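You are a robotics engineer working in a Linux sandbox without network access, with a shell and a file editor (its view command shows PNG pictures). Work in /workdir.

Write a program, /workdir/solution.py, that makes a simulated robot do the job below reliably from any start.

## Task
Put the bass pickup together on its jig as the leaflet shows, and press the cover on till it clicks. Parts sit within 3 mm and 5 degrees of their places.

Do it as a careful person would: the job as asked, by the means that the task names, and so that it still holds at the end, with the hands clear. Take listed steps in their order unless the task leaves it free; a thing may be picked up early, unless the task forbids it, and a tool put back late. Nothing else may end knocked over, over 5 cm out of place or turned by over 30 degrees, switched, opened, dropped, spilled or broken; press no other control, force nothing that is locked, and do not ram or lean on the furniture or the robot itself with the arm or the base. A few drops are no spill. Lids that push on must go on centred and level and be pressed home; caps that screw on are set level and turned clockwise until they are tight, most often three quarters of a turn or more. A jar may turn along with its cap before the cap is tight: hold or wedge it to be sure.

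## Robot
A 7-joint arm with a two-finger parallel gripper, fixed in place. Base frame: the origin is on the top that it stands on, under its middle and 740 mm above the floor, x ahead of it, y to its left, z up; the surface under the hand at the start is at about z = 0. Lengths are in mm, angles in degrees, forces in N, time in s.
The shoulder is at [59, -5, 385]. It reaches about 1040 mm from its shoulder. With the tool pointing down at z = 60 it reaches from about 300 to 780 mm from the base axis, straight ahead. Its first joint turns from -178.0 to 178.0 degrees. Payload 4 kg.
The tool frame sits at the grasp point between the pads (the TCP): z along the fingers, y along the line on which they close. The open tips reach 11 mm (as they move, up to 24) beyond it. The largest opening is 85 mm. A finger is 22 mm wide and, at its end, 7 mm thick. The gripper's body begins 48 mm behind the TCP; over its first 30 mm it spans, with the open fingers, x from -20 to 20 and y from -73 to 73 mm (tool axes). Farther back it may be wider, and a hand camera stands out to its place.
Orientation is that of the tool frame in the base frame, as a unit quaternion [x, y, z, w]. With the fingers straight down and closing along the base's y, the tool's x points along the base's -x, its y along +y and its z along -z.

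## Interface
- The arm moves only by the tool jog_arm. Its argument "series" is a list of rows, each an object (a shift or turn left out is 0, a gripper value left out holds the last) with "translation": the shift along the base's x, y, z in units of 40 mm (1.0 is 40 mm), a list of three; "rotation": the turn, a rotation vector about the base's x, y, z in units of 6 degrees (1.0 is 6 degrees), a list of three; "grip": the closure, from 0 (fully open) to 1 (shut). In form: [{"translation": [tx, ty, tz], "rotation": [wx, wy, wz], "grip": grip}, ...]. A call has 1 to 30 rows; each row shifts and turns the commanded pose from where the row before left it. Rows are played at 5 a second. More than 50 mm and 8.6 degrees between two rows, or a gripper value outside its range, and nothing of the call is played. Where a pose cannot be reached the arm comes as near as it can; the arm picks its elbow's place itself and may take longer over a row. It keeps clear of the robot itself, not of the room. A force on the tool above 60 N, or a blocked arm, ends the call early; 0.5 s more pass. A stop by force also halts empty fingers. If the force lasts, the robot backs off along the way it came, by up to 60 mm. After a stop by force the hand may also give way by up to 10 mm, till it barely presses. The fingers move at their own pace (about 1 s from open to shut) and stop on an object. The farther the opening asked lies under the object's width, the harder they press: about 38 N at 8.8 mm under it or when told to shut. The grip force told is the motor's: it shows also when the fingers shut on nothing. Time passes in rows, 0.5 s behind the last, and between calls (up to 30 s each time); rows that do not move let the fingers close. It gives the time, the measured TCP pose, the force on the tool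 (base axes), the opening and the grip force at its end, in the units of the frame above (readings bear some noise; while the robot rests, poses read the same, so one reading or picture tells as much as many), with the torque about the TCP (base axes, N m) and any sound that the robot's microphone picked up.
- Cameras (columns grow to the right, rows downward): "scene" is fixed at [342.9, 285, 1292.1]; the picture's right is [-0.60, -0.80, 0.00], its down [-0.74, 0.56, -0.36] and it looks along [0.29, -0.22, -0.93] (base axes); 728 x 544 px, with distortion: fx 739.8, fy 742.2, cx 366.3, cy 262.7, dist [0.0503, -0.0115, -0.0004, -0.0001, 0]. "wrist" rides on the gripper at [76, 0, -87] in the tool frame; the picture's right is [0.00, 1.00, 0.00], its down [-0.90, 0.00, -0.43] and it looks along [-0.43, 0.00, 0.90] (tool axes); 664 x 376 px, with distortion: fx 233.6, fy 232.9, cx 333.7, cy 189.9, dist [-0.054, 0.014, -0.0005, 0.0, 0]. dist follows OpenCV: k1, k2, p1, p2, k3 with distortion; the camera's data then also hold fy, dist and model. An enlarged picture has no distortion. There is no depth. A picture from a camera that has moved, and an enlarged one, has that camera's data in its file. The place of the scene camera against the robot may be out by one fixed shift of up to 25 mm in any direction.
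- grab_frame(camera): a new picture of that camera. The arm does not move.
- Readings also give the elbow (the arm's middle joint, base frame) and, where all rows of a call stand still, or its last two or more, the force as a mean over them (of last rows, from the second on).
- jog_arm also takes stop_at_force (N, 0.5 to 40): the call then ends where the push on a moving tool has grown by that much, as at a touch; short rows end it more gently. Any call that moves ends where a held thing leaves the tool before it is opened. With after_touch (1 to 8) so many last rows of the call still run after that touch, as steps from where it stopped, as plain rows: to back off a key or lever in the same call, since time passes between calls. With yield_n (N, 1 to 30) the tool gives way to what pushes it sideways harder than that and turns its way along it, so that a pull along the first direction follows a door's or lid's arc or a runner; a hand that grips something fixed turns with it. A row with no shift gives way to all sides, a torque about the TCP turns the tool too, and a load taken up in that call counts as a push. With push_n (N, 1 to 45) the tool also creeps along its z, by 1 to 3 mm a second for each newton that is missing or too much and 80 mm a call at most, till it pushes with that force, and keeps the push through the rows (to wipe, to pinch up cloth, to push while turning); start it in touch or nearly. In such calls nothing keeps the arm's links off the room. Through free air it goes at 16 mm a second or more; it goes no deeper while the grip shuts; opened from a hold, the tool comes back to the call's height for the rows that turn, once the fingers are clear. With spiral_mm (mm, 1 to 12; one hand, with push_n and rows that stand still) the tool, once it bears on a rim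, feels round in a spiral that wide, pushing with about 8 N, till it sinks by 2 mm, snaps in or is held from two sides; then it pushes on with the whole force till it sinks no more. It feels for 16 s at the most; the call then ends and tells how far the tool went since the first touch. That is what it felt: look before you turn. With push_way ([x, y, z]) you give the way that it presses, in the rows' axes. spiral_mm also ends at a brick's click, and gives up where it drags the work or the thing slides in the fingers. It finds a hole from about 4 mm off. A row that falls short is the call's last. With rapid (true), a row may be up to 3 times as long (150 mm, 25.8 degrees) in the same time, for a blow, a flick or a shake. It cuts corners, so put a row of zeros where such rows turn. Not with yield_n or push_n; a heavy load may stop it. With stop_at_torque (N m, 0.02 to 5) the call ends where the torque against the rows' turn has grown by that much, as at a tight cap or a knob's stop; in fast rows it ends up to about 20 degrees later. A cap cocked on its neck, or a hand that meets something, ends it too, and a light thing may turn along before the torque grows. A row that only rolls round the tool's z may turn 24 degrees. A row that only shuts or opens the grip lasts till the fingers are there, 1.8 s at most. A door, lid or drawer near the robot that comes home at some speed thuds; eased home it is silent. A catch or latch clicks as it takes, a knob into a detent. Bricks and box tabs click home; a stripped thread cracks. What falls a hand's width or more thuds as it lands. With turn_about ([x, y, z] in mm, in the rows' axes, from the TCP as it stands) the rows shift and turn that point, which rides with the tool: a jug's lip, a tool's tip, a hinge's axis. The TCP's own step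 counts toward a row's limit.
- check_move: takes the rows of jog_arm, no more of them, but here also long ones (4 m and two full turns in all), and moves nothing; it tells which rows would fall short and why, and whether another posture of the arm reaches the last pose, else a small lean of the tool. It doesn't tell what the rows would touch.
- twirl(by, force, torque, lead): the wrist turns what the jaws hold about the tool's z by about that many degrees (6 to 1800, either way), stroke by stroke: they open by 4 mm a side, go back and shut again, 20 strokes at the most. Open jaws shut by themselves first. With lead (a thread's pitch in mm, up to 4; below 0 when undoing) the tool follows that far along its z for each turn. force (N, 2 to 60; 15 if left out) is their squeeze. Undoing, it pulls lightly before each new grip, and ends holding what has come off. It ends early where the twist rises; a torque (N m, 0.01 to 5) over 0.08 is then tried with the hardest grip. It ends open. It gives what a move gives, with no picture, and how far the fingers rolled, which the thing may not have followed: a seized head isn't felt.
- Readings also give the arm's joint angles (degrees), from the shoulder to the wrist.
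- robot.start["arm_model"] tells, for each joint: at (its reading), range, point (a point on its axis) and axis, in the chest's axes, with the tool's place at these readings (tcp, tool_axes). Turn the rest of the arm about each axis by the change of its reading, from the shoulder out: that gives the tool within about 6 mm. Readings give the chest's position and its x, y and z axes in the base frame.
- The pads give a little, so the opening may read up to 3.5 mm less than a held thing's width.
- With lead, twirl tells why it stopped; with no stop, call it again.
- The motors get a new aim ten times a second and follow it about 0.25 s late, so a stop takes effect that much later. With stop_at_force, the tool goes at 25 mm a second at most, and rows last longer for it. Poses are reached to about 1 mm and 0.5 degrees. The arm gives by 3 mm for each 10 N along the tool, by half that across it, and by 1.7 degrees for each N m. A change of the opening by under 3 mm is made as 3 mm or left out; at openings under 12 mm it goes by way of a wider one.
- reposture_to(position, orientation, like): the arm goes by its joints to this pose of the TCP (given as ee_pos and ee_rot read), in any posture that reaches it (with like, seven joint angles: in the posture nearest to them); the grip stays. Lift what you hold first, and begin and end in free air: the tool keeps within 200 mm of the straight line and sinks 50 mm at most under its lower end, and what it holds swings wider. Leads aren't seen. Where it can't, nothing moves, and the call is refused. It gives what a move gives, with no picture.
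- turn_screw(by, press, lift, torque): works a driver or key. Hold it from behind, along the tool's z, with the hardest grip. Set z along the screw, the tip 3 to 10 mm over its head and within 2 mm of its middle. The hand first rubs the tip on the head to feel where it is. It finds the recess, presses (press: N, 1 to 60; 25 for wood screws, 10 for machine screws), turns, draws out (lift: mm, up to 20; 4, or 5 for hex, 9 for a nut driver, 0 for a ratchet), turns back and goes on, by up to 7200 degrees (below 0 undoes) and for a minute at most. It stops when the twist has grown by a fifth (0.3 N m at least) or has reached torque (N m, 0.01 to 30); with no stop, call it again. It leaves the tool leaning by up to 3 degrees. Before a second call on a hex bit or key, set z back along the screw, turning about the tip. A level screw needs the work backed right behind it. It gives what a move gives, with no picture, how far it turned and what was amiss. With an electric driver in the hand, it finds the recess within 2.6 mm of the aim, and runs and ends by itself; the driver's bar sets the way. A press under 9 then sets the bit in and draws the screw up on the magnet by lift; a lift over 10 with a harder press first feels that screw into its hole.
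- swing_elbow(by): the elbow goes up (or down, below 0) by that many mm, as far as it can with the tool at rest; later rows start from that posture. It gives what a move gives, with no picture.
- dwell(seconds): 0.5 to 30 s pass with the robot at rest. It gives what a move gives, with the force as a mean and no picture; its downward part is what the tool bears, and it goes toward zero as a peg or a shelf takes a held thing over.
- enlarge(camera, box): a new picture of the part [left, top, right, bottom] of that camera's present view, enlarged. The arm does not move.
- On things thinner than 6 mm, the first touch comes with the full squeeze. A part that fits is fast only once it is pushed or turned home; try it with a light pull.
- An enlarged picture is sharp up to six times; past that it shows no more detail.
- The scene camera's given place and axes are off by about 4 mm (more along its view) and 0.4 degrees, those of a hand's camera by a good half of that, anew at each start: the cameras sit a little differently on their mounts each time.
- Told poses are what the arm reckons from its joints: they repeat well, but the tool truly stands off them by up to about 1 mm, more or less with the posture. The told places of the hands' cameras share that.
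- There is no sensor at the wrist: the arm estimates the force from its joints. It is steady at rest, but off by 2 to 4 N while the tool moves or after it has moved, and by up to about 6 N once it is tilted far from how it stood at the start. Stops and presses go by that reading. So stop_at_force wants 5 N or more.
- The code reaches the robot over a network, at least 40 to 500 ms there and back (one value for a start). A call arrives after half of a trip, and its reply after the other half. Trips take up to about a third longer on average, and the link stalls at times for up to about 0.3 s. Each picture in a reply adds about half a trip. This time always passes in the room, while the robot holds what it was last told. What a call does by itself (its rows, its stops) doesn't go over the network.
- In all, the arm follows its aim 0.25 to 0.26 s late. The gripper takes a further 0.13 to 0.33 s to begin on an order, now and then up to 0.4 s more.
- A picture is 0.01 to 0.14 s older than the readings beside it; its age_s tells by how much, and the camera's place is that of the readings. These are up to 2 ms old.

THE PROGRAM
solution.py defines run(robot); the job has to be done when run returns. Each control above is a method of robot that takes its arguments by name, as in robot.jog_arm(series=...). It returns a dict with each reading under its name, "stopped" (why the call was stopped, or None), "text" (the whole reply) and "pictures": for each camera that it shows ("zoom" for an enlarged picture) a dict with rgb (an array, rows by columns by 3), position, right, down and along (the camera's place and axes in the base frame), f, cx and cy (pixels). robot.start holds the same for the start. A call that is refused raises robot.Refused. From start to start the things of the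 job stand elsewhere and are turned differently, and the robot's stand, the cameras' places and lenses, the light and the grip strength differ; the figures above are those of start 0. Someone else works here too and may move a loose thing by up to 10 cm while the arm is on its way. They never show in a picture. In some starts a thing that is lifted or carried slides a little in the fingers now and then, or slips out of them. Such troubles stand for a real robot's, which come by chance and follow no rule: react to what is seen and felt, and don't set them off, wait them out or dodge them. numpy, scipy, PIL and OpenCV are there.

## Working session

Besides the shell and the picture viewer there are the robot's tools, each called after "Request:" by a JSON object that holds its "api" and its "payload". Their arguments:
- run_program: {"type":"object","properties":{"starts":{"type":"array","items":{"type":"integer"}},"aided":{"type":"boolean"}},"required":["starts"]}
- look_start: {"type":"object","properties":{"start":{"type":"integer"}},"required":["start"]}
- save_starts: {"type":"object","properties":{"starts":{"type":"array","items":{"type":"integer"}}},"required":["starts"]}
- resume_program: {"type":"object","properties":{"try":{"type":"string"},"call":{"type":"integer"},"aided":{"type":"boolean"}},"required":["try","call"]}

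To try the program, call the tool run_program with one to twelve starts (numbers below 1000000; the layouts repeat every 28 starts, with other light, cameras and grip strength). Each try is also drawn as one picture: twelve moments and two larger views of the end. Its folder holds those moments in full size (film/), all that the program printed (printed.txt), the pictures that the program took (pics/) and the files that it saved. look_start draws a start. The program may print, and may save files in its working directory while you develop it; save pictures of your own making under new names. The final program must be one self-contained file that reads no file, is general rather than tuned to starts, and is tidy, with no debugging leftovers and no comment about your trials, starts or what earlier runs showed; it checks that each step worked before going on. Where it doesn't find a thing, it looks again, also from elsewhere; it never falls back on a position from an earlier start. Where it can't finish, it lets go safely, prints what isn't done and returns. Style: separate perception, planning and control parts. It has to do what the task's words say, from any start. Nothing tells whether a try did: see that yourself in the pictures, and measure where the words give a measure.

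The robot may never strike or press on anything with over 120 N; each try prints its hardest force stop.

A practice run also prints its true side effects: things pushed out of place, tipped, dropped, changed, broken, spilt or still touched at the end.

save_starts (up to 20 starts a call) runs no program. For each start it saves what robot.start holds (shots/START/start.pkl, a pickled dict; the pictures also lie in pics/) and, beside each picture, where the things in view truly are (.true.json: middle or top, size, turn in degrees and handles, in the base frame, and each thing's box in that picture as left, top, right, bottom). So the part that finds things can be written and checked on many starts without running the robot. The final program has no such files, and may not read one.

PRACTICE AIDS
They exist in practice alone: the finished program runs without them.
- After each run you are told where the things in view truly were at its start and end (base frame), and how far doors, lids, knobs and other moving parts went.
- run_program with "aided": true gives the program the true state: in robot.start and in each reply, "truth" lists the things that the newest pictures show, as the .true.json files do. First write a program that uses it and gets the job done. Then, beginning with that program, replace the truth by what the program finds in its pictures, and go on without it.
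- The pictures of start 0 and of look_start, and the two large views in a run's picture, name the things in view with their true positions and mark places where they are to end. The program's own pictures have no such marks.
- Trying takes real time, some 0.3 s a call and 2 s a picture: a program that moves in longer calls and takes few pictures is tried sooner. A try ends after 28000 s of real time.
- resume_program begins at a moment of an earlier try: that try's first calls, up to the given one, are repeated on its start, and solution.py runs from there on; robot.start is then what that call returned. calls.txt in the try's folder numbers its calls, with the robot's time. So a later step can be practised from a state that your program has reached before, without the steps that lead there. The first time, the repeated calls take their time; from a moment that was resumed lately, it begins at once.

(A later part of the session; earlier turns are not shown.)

```bash
cd /workdir; cat dev/src/30_vision.py dev/src/35_detect.py dev/src/40_eyes.py
```

```text
# ======================================================================================
# Perception: pictures
# ======================================================================================

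# Colours against the green mat: log(red / green), log(blue / green), their spreads, and the
# range of log(green).
COLOURS = {
    "mat": (0.00, 0.00, 0.06, 0.06, (-1.0, 0.45)),
    "walnut": (0.52, -0.13, 0.08, 0.10, (-0.7, 0.15)),
    "beech": (0.43, -0.19, 0.07, 0.08, (0.1, 0.75)),
    "brass": (0.48, -0.72, 0.14, 0.24, (-0.6, 1.1)),
    "black": (0.24, 0.15, 0.09, 0.10, (-1.6, -0.05)),
    "cream": (0.30, -0.03, 0.06, 0.06, (0.35, 1.1)),
    "steel": (0.27, 0.04, 0.09, 0.09, (0.3, 1.6)),
    "paper": (0.25, 0.08, 0.07, 0.08, (0.45, 1.5)),
}


class View:
    """A picture without distortion, with the camera's place and what blocks its sight."""

    def __init__(self, picture):
        self.focal = float(picture["f"])
        self.centre = np.array([picture["cx"], picture["cy"]], float)
        axes = np.array([picture["right"], picture["down"], picture["along"]], float).T
        self.pose = pose(picture["position"], Rotation.from_matrix(axes).as_matrix())
        self.hiders = []
        self.rgb = self._undistorted(picture).astype(np.float32)
        self.size = np.array(self.rgb.shape[1::-1])
        self.smooth = cv2.GaussianBlur(self.rgb, (0, 0), 0.6 if "dist" in picture else 1.0)

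    def _undistorted(self, picture):
        rgb = np.ascontiguousarray(picture["rgb"])
        if picture.get("dist") is None:
            return rgb
        (cx, cy), f = self.centre, self.focal
        lens = np.array([[f, 0, cx], [0, picture.get("fy", f), cy], [0, 0, 1]])
        ideal = np.array([[f, 0, cx], [0, f, cy], [0, 0, 1]])
        maps = cv2.initUndistortRectifyMap(lens, np.array(picture["dist"], float), None, ideal,
                                           rgb.shape[1::-1], cv2.CV_32FC1)
        return cv2.remap(rgb, *maps, cv2.INTER_CUBIC, borderMode=cv2.BORDER_REPLICATE)

    @property
    def eye(self):
        return self.pose[:3, 3]

    def local(self, points):
        return apply(inverse(self.pose), points)

    def pixels(self, local):
        return local[..., :2] / np.maximum(local[..., 2:], 1.0) * self.focal + self.centre

    def contains(self, pixels, border=3):
        return np.all((pixels > border) & (pixels < self.size - 1 - border), axis=-1)

    def shows(self, points, hiders=()):
        """Which of the points lie in the picture with nothing in front of them."""
        local = self.local(points)
        free = self.contains(self.pixels(local)) & (local[:, 2] > 20)
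        for frame, block in self.hiders + list(hiders):
            back = inverse(frame)
            free &= ~crosses(block, apply(back, points), apply(back, self.eye))
        return free

    def free_mask(self):
        mask = np.ones(self.rgb.shape[:2], np.uint8)
        for frame, block in self.hiders:
            outline = self.pixels(self.local(apply(frame, corners(block))))
            cv2.fillConvexPoly(mask, cv2.convexHull(np.clip(outline, -4e3, 4e3).astype(np.int32)), 0)
        return cv2.erode(mask, np.ones((5, 5), np.uint8), borderValue=0).astype(np.float32)

    def relative_colours(self):
        """The picture divided by the mat's colour, which takes out exposure and colour cast."""
        rgb = self.rgb + 4.0
        soft = cv2.blur(rgb, (5, 5))[::3, ::3].reshape(-1, 3)
        redness = soft[:, 0] / soft[:, 1]
        lit = soft[:, 1] > 30
        greenest = np.percentile(redness[lit], 3) if lit.any() else 1.0
        mat = lit & (redness < greenest + 0.08) & (soft[:, 2] < soft[:, 1])
        return rgb / (np.median(soft[mat], axis=0) if mat.any() else np.median(soft, axis=0))


def sample(image, pixels):
    flat = pixels.reshape(len(pixels), -1, 2).astype(np.float32)
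    values = cv2.remap(image, flat, None, cv2.INTER_LINEAR, borderMode=cv2.BORDER_REPLICATE)
    return values.reshape(pixels.shape[:-1] + image.shape[2:])


def likeness(colours, name):
    """From 0 to 1: how much colours that are relative to the mat look like a material."""
    red, blue, red_spread, blue_spread, (dark, light) = COLOURS[name]
    r, g, b = np.moveaxis(np.log(np.maximum(colours, 1e-3)), -1, 0)
    off = ((r - g - red) / red_spread) ** 2 + ((b - g - blue) / blue_spread) ** 2
    off += ((g - np.clip(g, dark, light)) / 0.08) ** 2
    return (1 / (1 + (off / 2.5) ** 3)).astype(np.float32)


# ======================================================================================
# Perception: fitting models to the edges in pictures
# ======================================================================================

@dataclass
class Edges:
    """Model points and, for each, the plane through the eye in which its edge was found."""

    view: View
    points: np.ndarray
    normals: np.ndarray
    found: np.ndarray
    grain: float

    def misfit(self, motion=np.eye(4)):
        return dot(self.normals, apply(motion, self.points) - self.view.eye)


def find_edges(view, things, reach, hiders=()):
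    """Looks across each visible model edge, up to `reach` mm, for the nearest clear step."""
    points, tangents = [], []
    for thing in things:
        outline, shows = thing.shape.contour(apply(inverse(thing.pose), view.eye))
        outline = apply(thing.pose, outline)
        others = solids_of(other for other in things if other is not thing)
        shows &= view.shows(outline, list(hiders) + others)
        points.append(outline[shows])
        tangents.append(thing.shape.tangent[shows] @ thing.pose[:3, :3].T)
    points, tangents = np.vstack(points), np.vstack(tangents)
    if len(points) < 6:
        return None
    local = view.local(points)
    grain = float(np.median(local[:, 2])) / view.focal
    pixels = view.pixels(local)
    along = unit(view.pixels(view.local(points + 0.1 * tangents)) - pixels)
    across = along[:, ::-1] * (1, -1)
    span = int(np.clip(reach / grain, 2, 60))
    offsets = np.arange(-span - 2, span + 3)
    stagger = np.array([-1, 0, 1]) * np.clip(0.4 / grain, 0.7, 3.0)
    grid = (pixels[:, None, None] + along[:, None, None] * stagger[:, None, None]
            + across[:, None, None] * offsets[:, None])
    profile = sample(view.smooth, grid).mean(1)
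    step = np.linalg.norm(profile[:, 2:] - profile[:, :-2], axis=2)
    step /= profile.mean((1, 2))[:, None] + 25.0
    before, here, after = step[:, :-2], step[:, 1:-1], step[:, 2:]
    peaks = here * (here >= before) * (here >= after)
    best = np.arange(len(points)), (peaks * np.exp(-(offsets[2:-2] / span) ** 2)).argmax(1)
    bend = np.minimum(before[best] - 2 * here[best] + after[best], -1e-6)
    shift = offsets[2:-2][best[1]] + np.clip(0.5 * (before[best] - after[best]) / bend, -0.5, 0.5)
    seen = pixels + across * shift[:, None]
    rays = np.c_[(seen - view.centre) / view.focal, np.ones(len(seen))]
    normals = unit(np.cross(rays, np.c_[along, 0 * shift])) @ view.pose[:3, :3].T
    return Edges(view, points, normals, (peaks[best] > 0.045) & view.contains(seen), grain)


def edge_weights(edges, misfit, reach):
    scale = max(0.25 * reach, 0.6 * edges.grain)
    return edges.found / (1 + (misfit / scale) ** 2) ** 2 / (0.2 + edges.grain) ** 2


def match_of(all_edges):
    """The share of the visible model edges that lie on edges in the pictures."""
    hits = sum(np.sum(e.found & (np.abs(e.misfit()) < 0.22 + 0.55 * e.grain)) / e.grain ** 2
               for e in all_edges)
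    count = sum(len(e.points) / e.grain ** 2 for e in all_edges)
    return float(hits / count) if count else 0.0


def narrowing(reach):
    """Search widths from the given one down to a fine one."""
    return np.geomspace(max(reach, 0.9), 0.7, 3 + int(reach > 1.6) + 2 * int(reach > 3.5))


def fit_motion(things, views, spread, reach, axes=np.eye(3), hiders=(), pivot=None):
    """The one rigid motion that lays the things on their edges, and how well they then match.

    `spread` tells how far the shifts along `axes` and the turns about them may be trusted to go.
    """
    pivot = things[0].middle if pivot is None else pivot
    stiffness = np.diag(np.asarray(spread, float) ** -2)
    change, motion = np.zeros(6), np.eye(4)

    def moved_edges(width):
        moved = [Thing(thing.shape, motion @ thing.pose) for thing in things]
        return [e for e in (find_edges(view, moved, width, hiders) for view in views) if e]

    for width in narrowing(reach):
        all_edges = moved_edges(width)
        centre = apply(motion, pivot)
        rows = [(e, e.misfit(), np.c_[e.normals @ axes,
                                      np.radians(np.cross(e.points - centre, e.normals) @ axes)])
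                for e in all_edges]
        step = np.zeros(6)
        for softness in (3.0, 2.0, 1.0, 1.0):
            matrix, vector = stiffness.copy(), stiffness @ change
            for edges, misfit, slope in rows:
                weights = edge_weights(edges, misfit + slope @ step, width * softness)
                matrix += slope.T @ (slope * weights[:, None])
                vector += slope.T @ (weights * misfit)
            step = -np.linalg.solve(matrix, vector)
        change += step
        motion = pose(pivot + axes @ change[:3], turn(axes @ change[3:])) @ pose(-pivot)
    return motion, match_of(moved_edges(0.7))


def fit(thing, views, spread, reach, axes=np.eye(3), hiders=()):
    motion, match = fit_motion([thing], views, spread, reach, axes, hiders)
    return Thing(thing.shape, motion @ thing.pose, match)


def best_fit(guesses, views, spread, reach, enough, axes=np.eye(3), hiders=()):
    """Fits one guess after the other until one matches well enough; gives the best."""
    best = None
    for guess in guesses:
        result = fit(guess, views, spread, reach, axes, hiders)
        if best is None or result.match > best.match + 0.02:
            best = result
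        if best.match >= enough:
            break
    return best


# ======================================================================================
# Perception: finding things on the table
# ======================================================================================

LYING_FLAT = (8, 8, 0.7, 0.1, 0.1, 8)
LYING_ANYHOW = (8, 8, 8, 8, 8, 8)
MATERIALS = {JIG: "walnut", REST: "beech", BLOCK: "beech", PLATE: "brass", BAR: "black",
             COIL: "black", COVER: "cream", LYING_POLE: "steel"}
IN_HAND = (0.5, 0.01, 0.02, 0.02, 0.1, 0.03)
GOOD_MATCH = 0.55


class TopView:
    """Pictures joined into one view from straight above, sharp at a chosen height."""

    def __init__(self, views, centre, half_size, cell=2.0):
        self.centre, self.cell = np.asarray(centre, float)[:2], cell
        self.count = 2 * int(half_size / cell) + 1
        self.layers = [(view, np.dstack([view.relative_colours(), view.free_mask()]))
                       for view in views]

    def place(self, cells):
        return (np.asarray(cells) - self.count // 2) * self.cell + self.centre

    def colours_at(self, points):
        """The colours at a grid of points, from the steepest views; zero where none sees."""
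        total = np.zeros(points.shape[:-1] + (4,), np.float32)
        for view, layer in self.layers:
            local = view.local(points)
            values = sample(layer, np.clip(view.pixels(local), -2, view.size + 1))
            steepness = (view.eye[2] - points[..., 2]) / np.linalg.norm(local, axis=-1)
            weight = values[..., 3] * (local[..., 2] > 20) * steepness ** 12
            weight *= (view.focal / view.eye[2]) ** 2
            values[..., 3] = 1.0
            total += values * weight[..., None]
        return total[..., :3] / np.maximum(total[..., 3:], 1e-12)

    def colours(self, height):
        flat = self.place(np.dstack(np.meshgrid(*[np.arange(self.count)] * 2)))
        return self.colours_at(np.dstack([flat, np.full(flat.shape[:2], height)]))

    def share(self, points, *materials):
        colours = self.colours_at(np.asarray(points, float)[None])[0]
        seen = colours.any(axis=1)
        found = sum(likeness(colours[seen], name) for name in materials)
        return float(np.minimum(found, 1).mean()) if seen.any() else 0.0

    def search(self, terms, yaws, count, apart):
        """The best places (score, x, y, yaw) of a pattern of weighted rectangles.

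        A term is a map, a weight for its sum over a rectangle, and that rectangle's x and y span.
        """
        size = int(self.count * 1.42) | 1
        best, best_yaw = np.full((2, self.count, self.count), -9.0, np.float32)
        for yaw in yaws:
            warp = cv2.getRotationMatrix2D((self.count // 2,) * 2, yaw, 1.0)
            warp[:, 2] += (size - self.count) // 2
            turned, score = {}, np.zeros((size, size), np.float32)
            for layer, weight, x_span, y_span in terms:
                if id(layer) not in turned:
                    turned[id(layer)] = cv2.warpAffine(layer, warp, (size, size))
                low, high = np.array([x_span, y_span]).T / self.cell
                kernel = tuple(int(k) | 1 for k in high - low)
                means = cv2.blur(turned[id(layer)], kernel, borderType=cv2.BORDER_CONSTANT)
                score += weight * np.roll(means, -np.round((low + high) / 2).astype(int), (1, 0))
            score = cv2.warpAffine(score, warp, best.shape, flags=cv2.WARP_INVERSE_MAP | 1)
            best_yaw[score > best] = yaw
            best = np.maximum(best, score)
        places = []
        for _ in range(count):
            _, score, _, cell = cv2.minMaxLoc(best)
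            places.append((score, *self.place(cell), float(best_yaw[cell[::-1]])))
            cv2.circle(best, cell, int(apart / self.cell), -9.0, -1)
        return places


def rough_places(top, shape, base_height, count):
    """Places where a patch of the shape's colour and size lies on the table."""
    length, width, height = shape.size
    layer = likeness(top.colours(base_height + height), MATERIALS[shape])
    areas = [(length + 2 * grow) * (width + 2 * grow) for grow in (3, 9)]
    terms = [(layer, weight, (-length / 2 - grow, length / 2 + grow),
              (-width / 2 - grow, width / 2 + grow))
             for weight, grow in ((1.0, -1), (areas[0] / (areas[1] - areas[0]), 3),
                                  (-areas[1] / (areas[1] - areas[0]), 9))]
    around = rectangle(length / 2 + 16, width / 2 + 16, 0, 6.0)[0]
    on_mat = shape in (JIG, REST, BLOCK)
    ground = ("mat",) if on_mat else ("mat", "beech", "walnut", "brass")
    things = [Thing(shape, flat_pose(x, y, base_height, yaw), score)
              for score, x, y, yaw in top.search(terms, range(0, 180, 5), count, width * 0.9)]
    return [thing for thing in things
            if thing.match > 0.25 and top.share(apply(thing.pose, around), *ground) > 0.25]


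def views_of(thing, views, limit=3):
    """The views that show most of the thing, the finest first."""
    points = thing.bounds()
    useful = [view for view in views if view.shows(points).mean() > 0.4]
    return sorted(useful, key=lambda view: np.linalg.norm(view.eye - thing.middle) / view.focal)[:limit]


def along_sight(thing, view, rise):
    """The thing's pose, higher by `rise` but at the same place in the view."""
    sight = view.eye - thing.middle
    return shifted(thing.pose, sight * rise / sight[2])


def other_way_up(thing):
    """A bar that lies on its other side in the same place; other things stay as they are."""
    shape = {BAR: BAR_ON_EDGE, BAR_ON_EDGE: BAR}.get(thing.shape)
    return [Thing(shape, thing.pose)] if shape else []


def leaning_fit(thing, views, reach, hiders=()):
    """Fits a thing that may lean on something, from a spread of slopes."""
    def tipped(start, roll, pitch, shift=0.0):
        centre = pose(thing.shape.size[2] / 2 * EZ)
        return Thing(thing.shape, start @ centre @ pose((shift, 0, 0), turn((roll, pitch, 0))) @ inverse(centre))

    slopes = ((3, 0, 0), (9, 0, -8), (9, 0, 8), (14, 0, -13), (14, 0, 13), (14, 0, 0), (6, 20, 0),
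              (6, -20, 0), (12, 0, -24), (12, 0, 24), (-4, 0, -15), (-4, 0, 15), (2, 38, 0), (2, -38, 0))
    guesses = [tipped(along_sight(thing, views[0], rise), roll, pitch) for rise, roll, pitch in slopes]
    best = best_fit(guesses, views, LYING_ANYHOW, reach, 0.92, hiders=hiders)
    if 0.4 < best.match < 0.92:
        guesses = [tipped(best.pose, 0, pitch, shift) for shift in (0, -5, 5) for pitch in (0, -5, 5)]
        guesses += [tipped(best.pose, roll, 0) for roll in (-14, 14)]
        best = best_fit(guesses, views, LYING_ANYHOW, reach * 0.7, 0.92, hiders=hiders)
    return best


def settle(thing, views, hiders=(), reach=6.0):
    """Fits a roughly placed thing: lying flat if that matches, else leaning on something."""
    views = views_of(thing, views)
    if not views:
        return Thing(thing.shape, thing.pose)
    best = fit(thing, views, LYING_FLAT, reach, hiders=hiders)
    if thing.shape in (JIG, REST, BLOCK) or best.match > 0.85:
        return best
    for guess in other_way_up(thing):
        other = fit(guess, views, LYING_FLAT, reach, hiders=hiders)
        best = other if other.match > best.match + 0.08 else best
    if best.match < 0.82:
        leaning = leaning_fit(thing, views, reach, hiders)
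        if leaning.match > best.match + 0.12 and leaning.bounds()[:, 2].min() > -4:
            best = leaning
    return best


def plainest(thing, views, hiders=()):
    """A fitted thing as level, or else as only sloping lengthwise, unless it clearly is not."""
    level = levelled(thing.pose)
    slope = -np.degrees(np.arcsin(thing.pose[2, 0]))
    for start, pitch in ((level, 0.01), (level @ spin((0, slope, 0)), 5.0)):
        start = Thing(thing.shape, shifted(start, thing.middle - Thing(thing.shape, start).middle))
        plain = fit(start, views, (3, 3, 3, 0.01, pitch, 3), 1.5, level[:3, :3], hiders)
        slight = np.abs(start.bounds() - thing.bounds()).max() < 1.0
        if plain.match > thing.match - (0.25 if slight else 0.06):
            return plain
    return thing


def fit_in_hand(part, tool, views, overlap):
    """Fits a held part where it was gripped, or else where it has slid down between the pads."""
    axes = tool[:3, :3]
    best = fit(part, views, IN_HAND, 2.0, axes)
    if best.match < 0.85 and overlap > 6.0:
        guesses = [Thing(part.shape, raised(part.pose, -slide)) for slide in np.arange(1.5, overlap - 1, 1.5)]
        slid = best_fit(guesses, views, (0.05, 0.01, 1.0, 0.02, 0.3, 0.03), 1.5, 0.95, axes)
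        best = slid if slid.match > best.match + 0.1 else best
    return best


def overlaps(thing, others):
    """Whether the thing's middle lies in the room that another one takes up."""
    for other in others:
        local = apply(inverse(other.pose), thing.middle)
        low, high = other.shape.blocks[0]
        twin = 8.0 * (thing.kind is other.kind)
        if np.all(local[:2] > low[:2] - 1) and np.all(local < high + (1, 1, 1 + twin)):
            return True
    return False


def find_things(top, views, shape, wanted, known=(), levels=(0.0,)):
    """Up to `wanted` things of a shape that are not among the known ones, the best first."""
    rough = [thing for level in levels for thing in rough_places(top, shape, level, wanted + 2)]
    parts = [thing for thing in known if thing.shape not in (JIG, REST, BLOCK, PLATE)]
    fitted = []
    for thing in rough:
        if not overlaps(thing, parts + [other for other in fitted if other.match > 0.8]):
            fitted.append(settle(thing, views, solids_of(known)))
    chosen = []
    for thing in sorted(fitted, key=lambda thing: -thing.match):
        if thing.match > GOOD_MATCH and not overlaps(thing, chosen + list(known)):
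            chosen.append(thing)
    if shape is REST:
        chosen = [with_rails_placed(top, thing) for thing in chosen]
    return chosen[:wanted]


def with_rails_placed(top, rest):
    """The rest is nearly symmetric; the bars lie on the half that holds the long rails."""
    xs, ys = np.meshgrid(np.arange(-30, 31, 4), np.arange(-62, -8, 3))
    points = np.c_[xs.ravel(), ys.ravel(), np.full(xs.size, RAIL_TOP)]
    turns = [rest.pose, rest.pose @ spin((0, 0, 180))]
    return Thing(REST, min(turns, key=lambda frame: top.share(apply(frame, points), "beech")),
                 rest.match)


def find_leaflet(top, views):
    """The leaflet, by its white lower edge on the mat and then by its outline."""
    colours = top.colours(0.0)
    paper, mat = likeness(colours, "paper"), likeness(colours, "mat")
    terms = [(paper, 1.0, (-205, 205), (1, 15)), (mat, 1.0, (-205, 205), (-15, -3)),
             (mat, 0.35, (-245, -220), (0, 30)), (mat, 0.35, (220, 245), (0, 30))]
    guesses = [Thing(LEAFLET, flat_pose(x, y, 1.0, yaw) @ spin((LEAFLET_SLOPE, 0, 0)))
               for score, x, y, yaw in top.search(terms, range(0, 360, 3), 4, 60) if score > 1.2]
    fitted = [fit(guess, views, (15, 15, 1, 0.3, 0.3, 4), 12.0) for guess in guesses]
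    return [thing for thing in sorted(fitted, key=lambda t: -t.match)[:1] if thing.match > 0.5]


def rests_on(thing, known):
    """Whether a small thing is clear of the known ones and has the table or one of them under it."""
    solids = solids_of(known) + [TABLE]
    under = [(thing.pose, box(2, 2, (-5, 0)))]
    return clearance(thing.solids, solids) > -3.5 and clearance(under, solids) < 1.5


def bright_spots(top, level):
    """Places where the small bright top of a pole piece may be, if it stands at that level."""
    colours = top.colours(level + POLE_LENGTH)
    steel = np.log(np.maximum(colours[..., 0] * colours[..., 2], 0.3)) / 2
    disc = cv2.getStructuringElement(cv2.MORPH_ELLIPSE, (15, 15))
    spots = cv2.GaussianBlur(cv2.morphologyEx(steel, cv2.MORPH_TOPHAT, disc), (0, 0), 2.0)
    strokes = [cv2.line(np.zeros((25, 25), np.uint8), tuple(12 - end), tuple(12 + end), 1)
               for end in np.round(circle(0, 12, 16)[0][:8, :2]).astype(int)]
    spots -= np.max([cv2.morphologyEx(spots, cv2.MORPH_OPEN, line) for line in strokes], axis=0)
    poles = []
    for _ in range(150):
        _, contrast, _, cell = cv2.minMaxLoc(spots)
        if contrast < 0.15:
            break
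        cv2.circle(spots, cell, 9, 0.0, -1)
        place = flat_pose(*top.place(cell), level)
        ground = top.share(apply(place, circle(0, 13, 24)[0]), "mat") if level == 0 else 0.5
        if ground > 0.2:
            poles.append(Thing(POLE, place, contrast * (0.5 + ground)))
    return poles


def pole_hints(views, centre, half_size, known, levels, fallen):
    """Places where a pole piece may stand, or lie if it has fallen; the clearest first."""
    top = TopView(views, centre, half_size, cell=1.0)
    hints = [hint for level in levels
             for hint in (rough_places(top, LYING_POLE, level, 12) if fallen else bright_spots(top, level))]
    chosen = []
    for hint in sorted(hints, key=lambda hint: -hint.match):
        if rests_on(hint, known) and not overlaps(hint, list(known) + chosen):
            chosen.append(hint)
    return chosen


# ======================================================================================
# Perception: the hand's camera
# ======================================================================================

class Eyes:
    """Takes pictures with the hand's camera."""

    def __init__(self, robot, arm):
        self.robot, self.arm = robot, arm
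        self.lens = View(robot.grab_frame(camera="wrist")["pictures"]["wrist"])
        self.told_mount = self.mount = inverse(arm.tool) @ self.lens.pose

    def _view(self, picture):
        view = View(picture)
        view.tool = pose(self.arm.tool[:3, 3], (view.pose @ inverse(self.told_mount))[:3, :3])
        view.pose = view.tool @ self.mount
        view.hiders = [(view.tool, block) for block in finger_blocks(self.arm.gap)]
        return view

    def calibrate(self):
        """Finds how the camera truly sits on the hand from a picture of the open pads."""
        span = box(14, self.arm.gap / 2 + 12, (-32, 18))
        view = self.close(apply(self.arm.tool, corners(span)))
        view.pose, view.hiders = self.told_mount, []
        pads, fits = pads_shape(self.arm.gap), []
        for shift in itertools.product((0, -3.5, 3.5), repeat=3):
            motion, match = fit_motion([Thing(pads, pose(shift))], [view], (9, 9, 9, 2, 2, 2),
                                       2.5, pivot=view.eye + shift)
            fits.append((match, motion @ pose(shift)))
            if match > 0.9:
                break
        match, motion = max(fits, key=lambda entry: entry[0])
        self.mount = inverse(motion) @ self.told_mount
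        return match

    def wide(self):
        return self._view(self.robot.grab_frame(camera="wrist")["pictures"]["wrist"])

    def _pixels(self, points):
        camera = self.arm.tool @ self.mount
        return self.lens.pixels(apply(inverse(camera), points))

    def faces(self, point):
        """Whether a point is near, well inside the picture and not behind the fingers."""
        local, eye = apply(inverse(self.arm.tool), point[None]), self.mount[:3, 3]
        hidden = any(crosses(block + [[-8.0], [8.0]], local, eye)[0]
                     for block in finger_blocks(self.arm.gap))
        sight = apply(self.arm.tool, eye) - point
        return (not hidden and self.lens.contains(self._pixels(point[None]), 35)[0]
                and np.linalg.norm(sight) < 360 and 12 < np.degrees(np.arccos(unit(sight)[2])) < 45)

    def close(self, points):
        """An enlarged picture of the part of the view that holds the points."""
        pixels, size = self._pixels(points), self.lens.size - 1
        low, high = np.clip(pixels.min(0), 0, size), np.clip(pixels.max(0), 0, size)
        half = size / 2 * max(((high - low) / size).max(), 1 / 6)
        middle = np.clip((low + high) / 2, half, size - half)
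        frame = [int(round(value)) for value in (*(middle - half), *(middle + half))]
        return self._view(self.robot.enlarge(camera="wrist", box=frame)["pictures"]["zoom"])
```

```bash
cd /workdir; cat dev/src/50_planning.py dev/src/60_control.py
```

```text
# ======================================================================================
# Planning: room, reach and paths
# ======================================================================================

SHOULDER = np.array([60.0, 0.0, 385.0])
HAND_LENGTH = 309.5
NEAREST_WRIST, FARTHEST_WRIST = 250.0, 721.0
MOST_TWIST = 140.0
DOWN = np.diag([1.0, -1.0, -1.0])
TABLE = (np.eye(4), box(2000, 2000, (-100, 0)))
CLUTTER = (np.eye(4), box(2000, 2000, (-100, POLE_LENGTH)))   # where a loose thing may stand unseen


def packed(solids):
    """Middles, axes and half sizes of boxes."""
    frames, blocks = (np.array(values) for values in zip(*solids))
    axes = frames[:, :3, :3].transpose(0, 2, 1)
    middles = frames[:, :3, 3] + np.einsum("ni,nij->nj", blocks.mean(1), axes)
    return middles, axes, (blocks[:, 1] - blocks[:, 0]) / 2


def clearance(ours, theirs, enough=40.0):
    """The least room between two sets of boxes, by separating axes; negative if they meet."""
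    if not ours or not theirs:
        return enough
    (middle_a, axes_a, half_a), (middle_b, axes_b, half_b) = packed(ours), packed(theirs)
    apart = middle_a[:, None] - middle_b
    outside = np.maximum(np.abs(np.einsum("abj,bij->abi", apart, axes_b)) - half_b, 0)
    a, b = np.nonzero(np.linalg.norm(outside, axis=2)
                      < np.linalg.norm(half_a, axis=1)[:, None] + enough)
    if not len(a):
        return enough
    crossed = np.cross(axes_a[a][:, :, None], axes_b[b][:, None]).reshape(-1, 9, 3)
    ways = np.concatenate([axes_a[a], axes_b[b], crossed], axis=1)
    usable = np.linalg.norm(ways, axis=2) > 1e-3
    ways = unit(ways)
    room = np.abs(dot(ways, apart[a, b][:, None]))
    for axes, half in ((axes_a[a], half_a[a]), (axes_b[b], half_b[b])):
        room -= dot(np.abs(ways @ axes.transpose(0, 2, 1)), half[:, None])
    return float(min(np.where(usable, room, -np.inf).max(1).min(), enough))


def swept(load, poses):
    """The boxes of a load, given in the tool frame, at each of the tool's poses."""
    return [(tool @ frame, block) for tool in poses for frame, block in load]


def hand_load(gap):
    return [(np.eye(4), block) for block in hand_blocks(gap)]


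def polar(tool):
    """A tool pose as radius, bearing, height, twist against the bearing, roll and pitch."""
    offset, pointing = tool[:3, 3] - SHOULDER, tool[:3, 2]
    swing = unit(np.cross(pointing, -EZ)) * np.degrees(np.arccos(np.clip(-pointing[2], -1, 1)))
    upright = turn(swing) @ tool[:3, :3]
    roll, pitch, _ = turn_vector(upright.T @ tool[:3, :3])
    return np.array([np.hypot(*offset[:2]), heading(offset), tool[2, 3],
                     wrap(heading(upright[:, 0]) - heading(offset)), roll, pitch])


def from_polar(radius, bearing, height, twist=0.0, roll=0.0, pitch=0.0):
    x, y, _ = SHOULDER + turn((0, 0, bearing))[:, 0] * radius
    return pose((x, y, height), turn((0, 0, bearing + twist)) @ DOWN @ turn((roll, pitch, 0)))


def in_reach(tool):
    wrist = apply(tool, -HAND_LENGTH * EZ) - SHOULDER
    return (np.hypot(*wrist[:2]) > NEAREST_WRIST and np.linalg.norm(wrist) < FARTHEST_WRIST
            and abs(polar(tool)[3]) < MOST_TWIST)


def raised_clear(tool, load, solids, room=20.0):
    """The pose, as much higher as the load needs to be clear of everything."""
    while tool[2, 3] < 420:
        lack = room - clearance(swept(load, [tool]), solids, room)
        if lack <= 0:
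            break
        tool = raised(tool, max(lack, 3.0))
    return tool


def route(start, goal, load, solids, room=14.0):
    """Poses that lead round the base to the goal in one arch, no higher than is needed."""
    ends = np.array([polar(start), polar(goal)])
    change = np.abs(ends[1] - ends[0])
    steps = int(max(distance(start, goal) / 14, (change[1] + change[3:].max()) / 3.5)) + 1
    stations = np.linspace(*ends, steps + 1)
    needs = np.array([raised_clear(from_polar(*station), load, solids + [CLUTTER], room)[2, 3]
                      for station in stations])
    lifts = np.pad(needs - stations[:, 2], 1)
    lifts = np.max([lifts[:-2], lifts[1:-1], lifts[2:]], axis=0)
    stations[:, 2] += np.minimum(np.maximum.accumulate(lifts), np.maximum.accumulate(lifts[::-1])[::-1])
    poses = [from_polar(*station) for station in stations]
    return poses[:1] + poses + poses[-1:] + [goal]


def viewpoint(point, height):
    """A pose of the tool from which the hand's camera looks down on a point."""
    radius, bearing = polar(pose(point))[:2]
    radius = np.clip(radius + 15, 275, 770)
    return from_polar(radius, bearing, height, pitch=max(radius - 640, 0) / 7)


def side_views(tool, load, solids, reach=55.0):
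    """Poses to the left and right of the tool's, from which its camera sees depth."""
    poses = []
    for side in (-1, 1):
        for shift, rise in itertools.product((reach, 0.6 * reach), (5, 20, 35)):
            aside = raised(tool @ pose(side * shift * EY), rise)
            if in_reach(aside) and clearance(swept(load, [aside]), solids) > 14:
                poses.append(aside)
                break
    return poses


# ======================================================================================
# Planning: grasps
# ======================================================================================

PITCHES = (0, 5, -5, 10, -10, 15, -15, 20, -20, 26, -26)
ACROSS, ENDWISE = (0, 180), (90, 270)
APPROACH = 38.0


@dataclass(frozen=True)
class Grip:
    """A way to hold a kind of part. Heights count from the part's underside."""

    width: float              # between the pads
    openings: tuple           # to come down with, the best first; the last is also for letting go
    tip_heights: tuple        # of the fingertips on the part, the best first
    offsets: tuple            # from the part's middle along the tool's x, the best first
    turns: tuple = ACROSS     # of the hand against the part
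    pitches: tuple = PITCHES  # of the hand, about the line on which the pads close
    rolls: tuple = (0,)
    righting: float = 0.0     # the change of pitch that sets a fallen part upright
    seats: bool = False       # whether it suits the assembly, or only takes the part to a free spot


SLIGHT, ASKEW = (0, 3, -3, 6, -6), (0, 8, -8, 17, -17)
ALL_ROUND = tuple(range(0, 360, 15))

GRIPS = {
    PLATE: (Grip(KEEPER_WIDTH, (17.4,), (2.5,), (0, -9, 9, -18, 18), seats=True),
            Grip(38.0, (56, 46), (0.8, 2.0), (0, -14, 14, -26, 26), rolls=ASKEW)),
    BAR: (Grip(BAR_WIDTH, (22, 16), (2.8,), (-4, -10, 2), seats=True),
          Grip(BAR_WIDTH, (22, 16), (1.5, 4.6), (0, -14, 14, -26, 26), rolls=ASKEW),
          Grip(56.0, (70, 62), (2.0, 4.6), (0, -6, 6), ENDWISE)),
    COIL: (Grip(COIL_WIDTH, (52, 44, 39), (1.0, 7.0), (0, -12, 12, -24, 24), rolls=SLIGHT, seats=True),
           Grip(COIL_WIDTH, (46, 39), (3.0, 8.0), (0, -20, 20, -36, 36), rolls=ASKEW)),
    POLE: (Grip(2 * POLE_RADIUS, (26, 16), (14.0, 18.5), (0,), ALL_ROUND, seats=True),
           Grip(2 * POLE_RADIUS, (16,), (18.5, 22.3), (0, -7, 7), ALL_ROUND[::2])),
    COVER: (Grip(COVER_WIDTH, (62, 55, 50), (8.0, 15.0), (0, -10, 10, -22, 22), rolls=SLIGHT, seats=True),
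            Grip(COVER_WIDTH, (56, 50), (10.0, 17.0), (0, -22, 22, -40, 40), rolls=ASKEW)),
    BAR_ON_EDGE: (Grip(56.0, (70, 62), (3.2, 4.5), (3,), ENDWISE, (-15, -10, -20), righting=64),
                  Grip(BAR_HEIGHT, (22, 15), (1.5, 5.5), (0, -14, 14, -26, 26), rolls=ASKEW),
                  Grip(56.0, (70, 62), (2.0, 5.5), (0, -7, 7), ENDWISE)),
    LYING_POLE: (Grip(2 * POLE_RADIUS, (24, 15), (0.7,), (0,), ACROSS, (-30, -34, -27), righting=90),
                 Grip(2 * POLE_RADIUS, (24, 15), (0.8, 2.3), (0, -9, 9, -16, 16)),
                 Grip(POLE_LENGTH, (40, 32), (0.8, 3.5), (0, -5, 5, -9, 9), ENDWISE)),
}


@dataclass
class Grasp:
    """A way to take a part."""

    part: Thing
    grip: Grip
    hold: np.ndarray      # the tool in the part's frame
    cost: float
    opening: float = 0.0
    end: float = None     # the part's turn against its seat; None if it goes to a free spot first

    def tool(self, height=0.0):
        return self.part.pose @ raised(self.hold, height)

    def held(self, tool):
        """The part in the tool's frame, once the pads have centred it and lined it up."""
        part = Thing(self.part.shape, inverse(tool) @ self.part.pose)
        across = part.pose[:3, :3] @ unit(self.hold[:3, 1] * (1, 1, 0))
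        twist = unit(np.cross(across, EY)) * np.degrees(np.arccos(np.clip(across[1], -1, 1)))
        return Thing(part.shape, pose(part.middle * (1, 0, 1), turn(twist)) @ shifted(part.pose, -part.middle))


def twist_cost(tool):
    return (abs(polar(tool)[3]) / 90) ** 3


def holds(part, grip):
    """The grasps of one grip that are in reach; no corner of a pad on the part is too low."""
    for yaw, height, offset, pitch, roll in itertools.product(
            grip.turns, grip.tip_heights, grip.offsets, grip.pitches, grip.rolls):
        overhang = min(PAD_HALF_WIDTH - 3, part.shape.size[int(grip.turns == ENDWISE)] / 2)
        tip = height + np.abs(np.sin(np.radians([pitch, roll]))) @ (overhang, grip.width / 2)
        hold = (spin((0, 0, yaw)) @ pose((offset, 0, tip), DOWN @ turn((roll, pitch, 0)))
                @ pose(-tip_reach(grip.width) * EZ))
        tool = part.pose @ hold
        if in_reach(tool) and in_reach(raised(tool, 2 * APPROACH)):
            cost = abs(offset - grip.offsets[0]) / 12 + abs(pitch - grip.pitches[0]) / 6 + (pitch < 0) * 0.3
            cost += abs(roll) ** 0.7 + twist_cost(tool) + 2.0 * grip.tip_heights.index(height)
            yield Grasp(part, grip, hold, cost)


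def with_room(grasp, solids):
    """Gives the grasp the best opening that has room on its way in; tells whether there is one."""
    way_in, options = [grasp.tool(height) for height in (0, 12, 25, APPROACH)], []
    room_above = clearance(swept(hand_load(FULL_OPENING), way_in[-1:]), solids, 12.0)
    for rank, opening in enumerate(grasp.grip.openings):
        room = min(clearance(swept(hand_load(opening), way_in), solids, 5.0), room_above)
        if room > 0.4:
            options.append((0.7 * rank + 0.6 * (5.0 - room) + 0.2 * (12.0 - room_above), opening))
    if options:
        grasp.cost, grasp.opening = grasp.cost + min(options)[0], min(options)[1]
    return bool(options)


def best_grasps(options, usable, count=6):
    chosen = []
    for grasp in sorted(options, key=lambda grasp: grasp.cost):
        if len(chosen) >= count and grasp.cost > chosen[count - 1].cost:
            break
        if usable(grasp):
            chosen = sorted(chosen + [grasp], key=lambda grasp: grasp.cost)
    return chosen[:count]


def seating_grasps(part, seat, solids):
    """The ways to take a part straight to its seat, the best first."""
    def usable(grasp):
        held, ends = grasp.held(grasp.tool()), []
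        body = [solid for solid in hand_load(grasp.grip.width) if solid[1][1, 2] < -20]
        for end in np.array(ACROSS) - 15 * round(yaw_of(grasp.hold) / 15):
            placed = seat @ spin((0, 0, end)) @ inverse(held.pose)
            room = clearance(swept(body, [placed]), solids, 12.0) if in_reach(placed) else 0.0
            if room > 0.5:
                ends.append((twist_cost(placed) + 0.2 * (12.0 - room), end))
        if ends:
            grasp.cost, grasp.end = grasp.cost + min(ends)[0], min(ends)[1]
        return bool(ends) and with_room(grasp, solids)

    return best_grasps((grasp for grip in GRIPS[part.shape] if grip.seats for grasp in holds(part, grip)), usable)


def parking_pose(held, grip, spots, solids):
    """The tool's pose that sets a held part upright on the first of the spots that has room."""
    upright = held.pose[:3, :3].T @ turn((0, grip.righting, 0))
    upright = turn((0, 0, -heading(upright[:, 1]) - 90)) @ upright
    load = hand_load(grip.openings[0]) + held.solids
    things = [solid for solid in solids if solid is not TABLE]
    for spot, twist in itertools.product(spots, (0, -45, 45, -90, 90)):
        tool = pose(spot, turn((0, 0, polar(pose(spot))[1] + twist)) @ upright)
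        tool = shifted(tool, spot - apply(tool, held.middle))
        lowest = [apply(tool, points)[:, 2].min() for points in (held.bounds(), pad_corners(grip.width))]
        tool = raised(tool, -min(lowest))
        if (in_reach(tool) and in_reach(raised(tool, 2 * APPROACH))
                and clearance(swept(load, [tool]), things, 12.0) >= 12.0
                and clearance(swept(load, [tool]), [TABLE], 1.0) > -1.0):
            return tool
    return None


def parking_grasps(part, spots, solids):
    """The ways to move a part to a free spot, and to set it upright there if it has fallen."""
    def usable(grasp):
        return with_room(grasp, solids) and parking_pose(
            grasp.held(grasp.tool()), grasp.grip, spots, solids) is not None

    for grip in GRIPS[part.shape]:
        if not grip.seats:
            yield from best_grasps(holds(part, grip), usable, 3)


# ======================================================================================
# Control
# ======================================================================================

class Trouble(Exception):
    """A step did not go as planned."""


class Arm:
    """Moves the tool through poses. It keeps its own account of the commanded pose, since the
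    motors reach that only to about a millimetre."""

    def __init__(self, robot):
        self.robot = robot
        self.closure = 0.0
        self.heard_click = False
        self._note(robot.start)
        self.aim = self.tool

    def _note(self, reply):
        self.reply = reply
        self.tool = pose(reply["ee_pos"], Rotation.from_quat(reply["ee_rot"]).as_matrix())
        self.gap = float(reply["finger_gap"])
        sounds = " ".join(line for line in reply["text"].splitlines() if line.startswith("heard"))
        self.heard_click |= "snap" in sounds or "click" in sounds

    def _anchor(self, reply):
        self._note(reply)
        self.aim = self.tool

    def _rows(self, poses, step, swing=8.0):
        rows, last = [], self.aim
        for frame in poses:
            shift = frame[:3, 3] - last[:3, 3]
            vector = turn_vector(frame[:3, :3] @ last[:3, :3].T)
            count = int(max(np.linalg.norm(shift) / step, np.linalg.norm(vector) / swing)) + 1
            rows += [{"translation": (shift / count / 40).tolist(),
                      "rotation": (vector / count / 6).tolist(), "grip": self.closure}] * count
            last = frame
        return rows

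    def can_reach(self, poses):
        rows = self._rows(poses, 1000.0, 90.0)
        return "every row is in reach" in self.robot.check_move(series=rows[:30])["text"]

    def _play(self, poses, step, **options):
        """Plays the way through the poses; tells whether it ran to its end."""
        rows = self._rows(poses + poses[-1:], step)
        for first in range(0, len(rows), 30):
            self._note(self.robot.jog_arm(series=rows[first:first + 30], **options))
            if self.reply["stopped"] or "out of reach" in self.reply["text"]:
                self.aim = self.tool
                if "left the tool" in self.reply["text"]:
                    raise Trouble("the part slipped out of the fingers")
                return False
        self.aim = poses[-1]
        if distance(self.aim, self.tool) > 2.5 or angle_between(self.aim, self.tool) > 1.5:
            self.aim = self.tool
        return True

    def move(self, poses, step=36.0, **options):
        if not self._play(list(poses), step, **options):
            raise Trouble(f"the arm was stopped on its way ({self.reply['stopped'] or 'reach'})")

    def home_in(self, goal, up, play):
        """Comes down to a pose in stages, and takes out the error that each stage shows.

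        The motors pass over very small changes, so each correction rides on a longer move.
        """
        lag = np.zeros(3)
        for gains in ((1.0, 0.5), (0.4, 0.4), (0.3, 0.3)):
            self.move([shifted(goal, 7.0 * up - lag) @ spin((0, 0, 1.6))], stop_at_force=15.0)
            for height, gain in zip((3.5, 0.0), gains):
                self.move([shifted(goal, height * up - lag)], stop_at_force=15.0)
                error = self.tool[:3, 3] - goal[:3, 3] - height * up
                lag += gain * error
            if np.linalg.norm(np.cross(error, up)) < play:
                return

    def feel(self, goal, up):
        """Goes slowly down to the goal's level, or till a touch; gives what is left."""
        def left():
            return float((self.tool[:3, 3] - goal[:3, 3]) @ up)

        self._play([shifted(self.aim, -left() * up)], 3.0, stop_at_force=8.0)
        return left()

    def wipe(self, shift, depth):
        """Slides over what the tool rests on, aiming a little under it, and then lets up."""
        start = pose(self.tool[:3, 3], self.aim[:3, :3])
        self.move([raised(start, -depth), shifted(start, shift - depth * EZ)], step=1.5)
        self.aim = pose(self.tool[:3, 3], self.aim[:3, :3])

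    def press(self, force, seconds):
        """Pushes straight down with a set force."""
        rows = [{"grip": self.closure}] * int(5 * seconds)
        self._anchor(self.robot.jog_arm(series=rows, push_n=force, push_way=[0, 0, -1]))

    def rise(self, height):
        self.move([raised(self.aim, height)], step=12.0)

    def open_to(self, gap):
        self.closure = float(np.clip(1 - gap / FULL_OPENING, 0, 1))
        for _ in range(2):
            self._note(self.robot.jog_arm(series=[{"grip": self.closure}]))

    def shut(self):
        self.open_to(0.0)

    def unwind(self, goal):
        """Goes to a pose in free air in the plain posture: elbow up, wrist untwisted."""
        _, bearing, _, twist, _, _ = polar(goal)
        self._anchor(self.robot.reposture_to(
            position=goal[:3, 3].tolist(), like=[bearing, 15, 0, 95, 0, 70, twist],
            orientation=Rotation.from_matrix(goal[:3, :3]).as_quat().tolist()))

    def raise_elbow(self):
        if abs(self.reply["joint angles"][2]) > 35:
            self._anchor(self.robot.swing_elbow(by=300))
```

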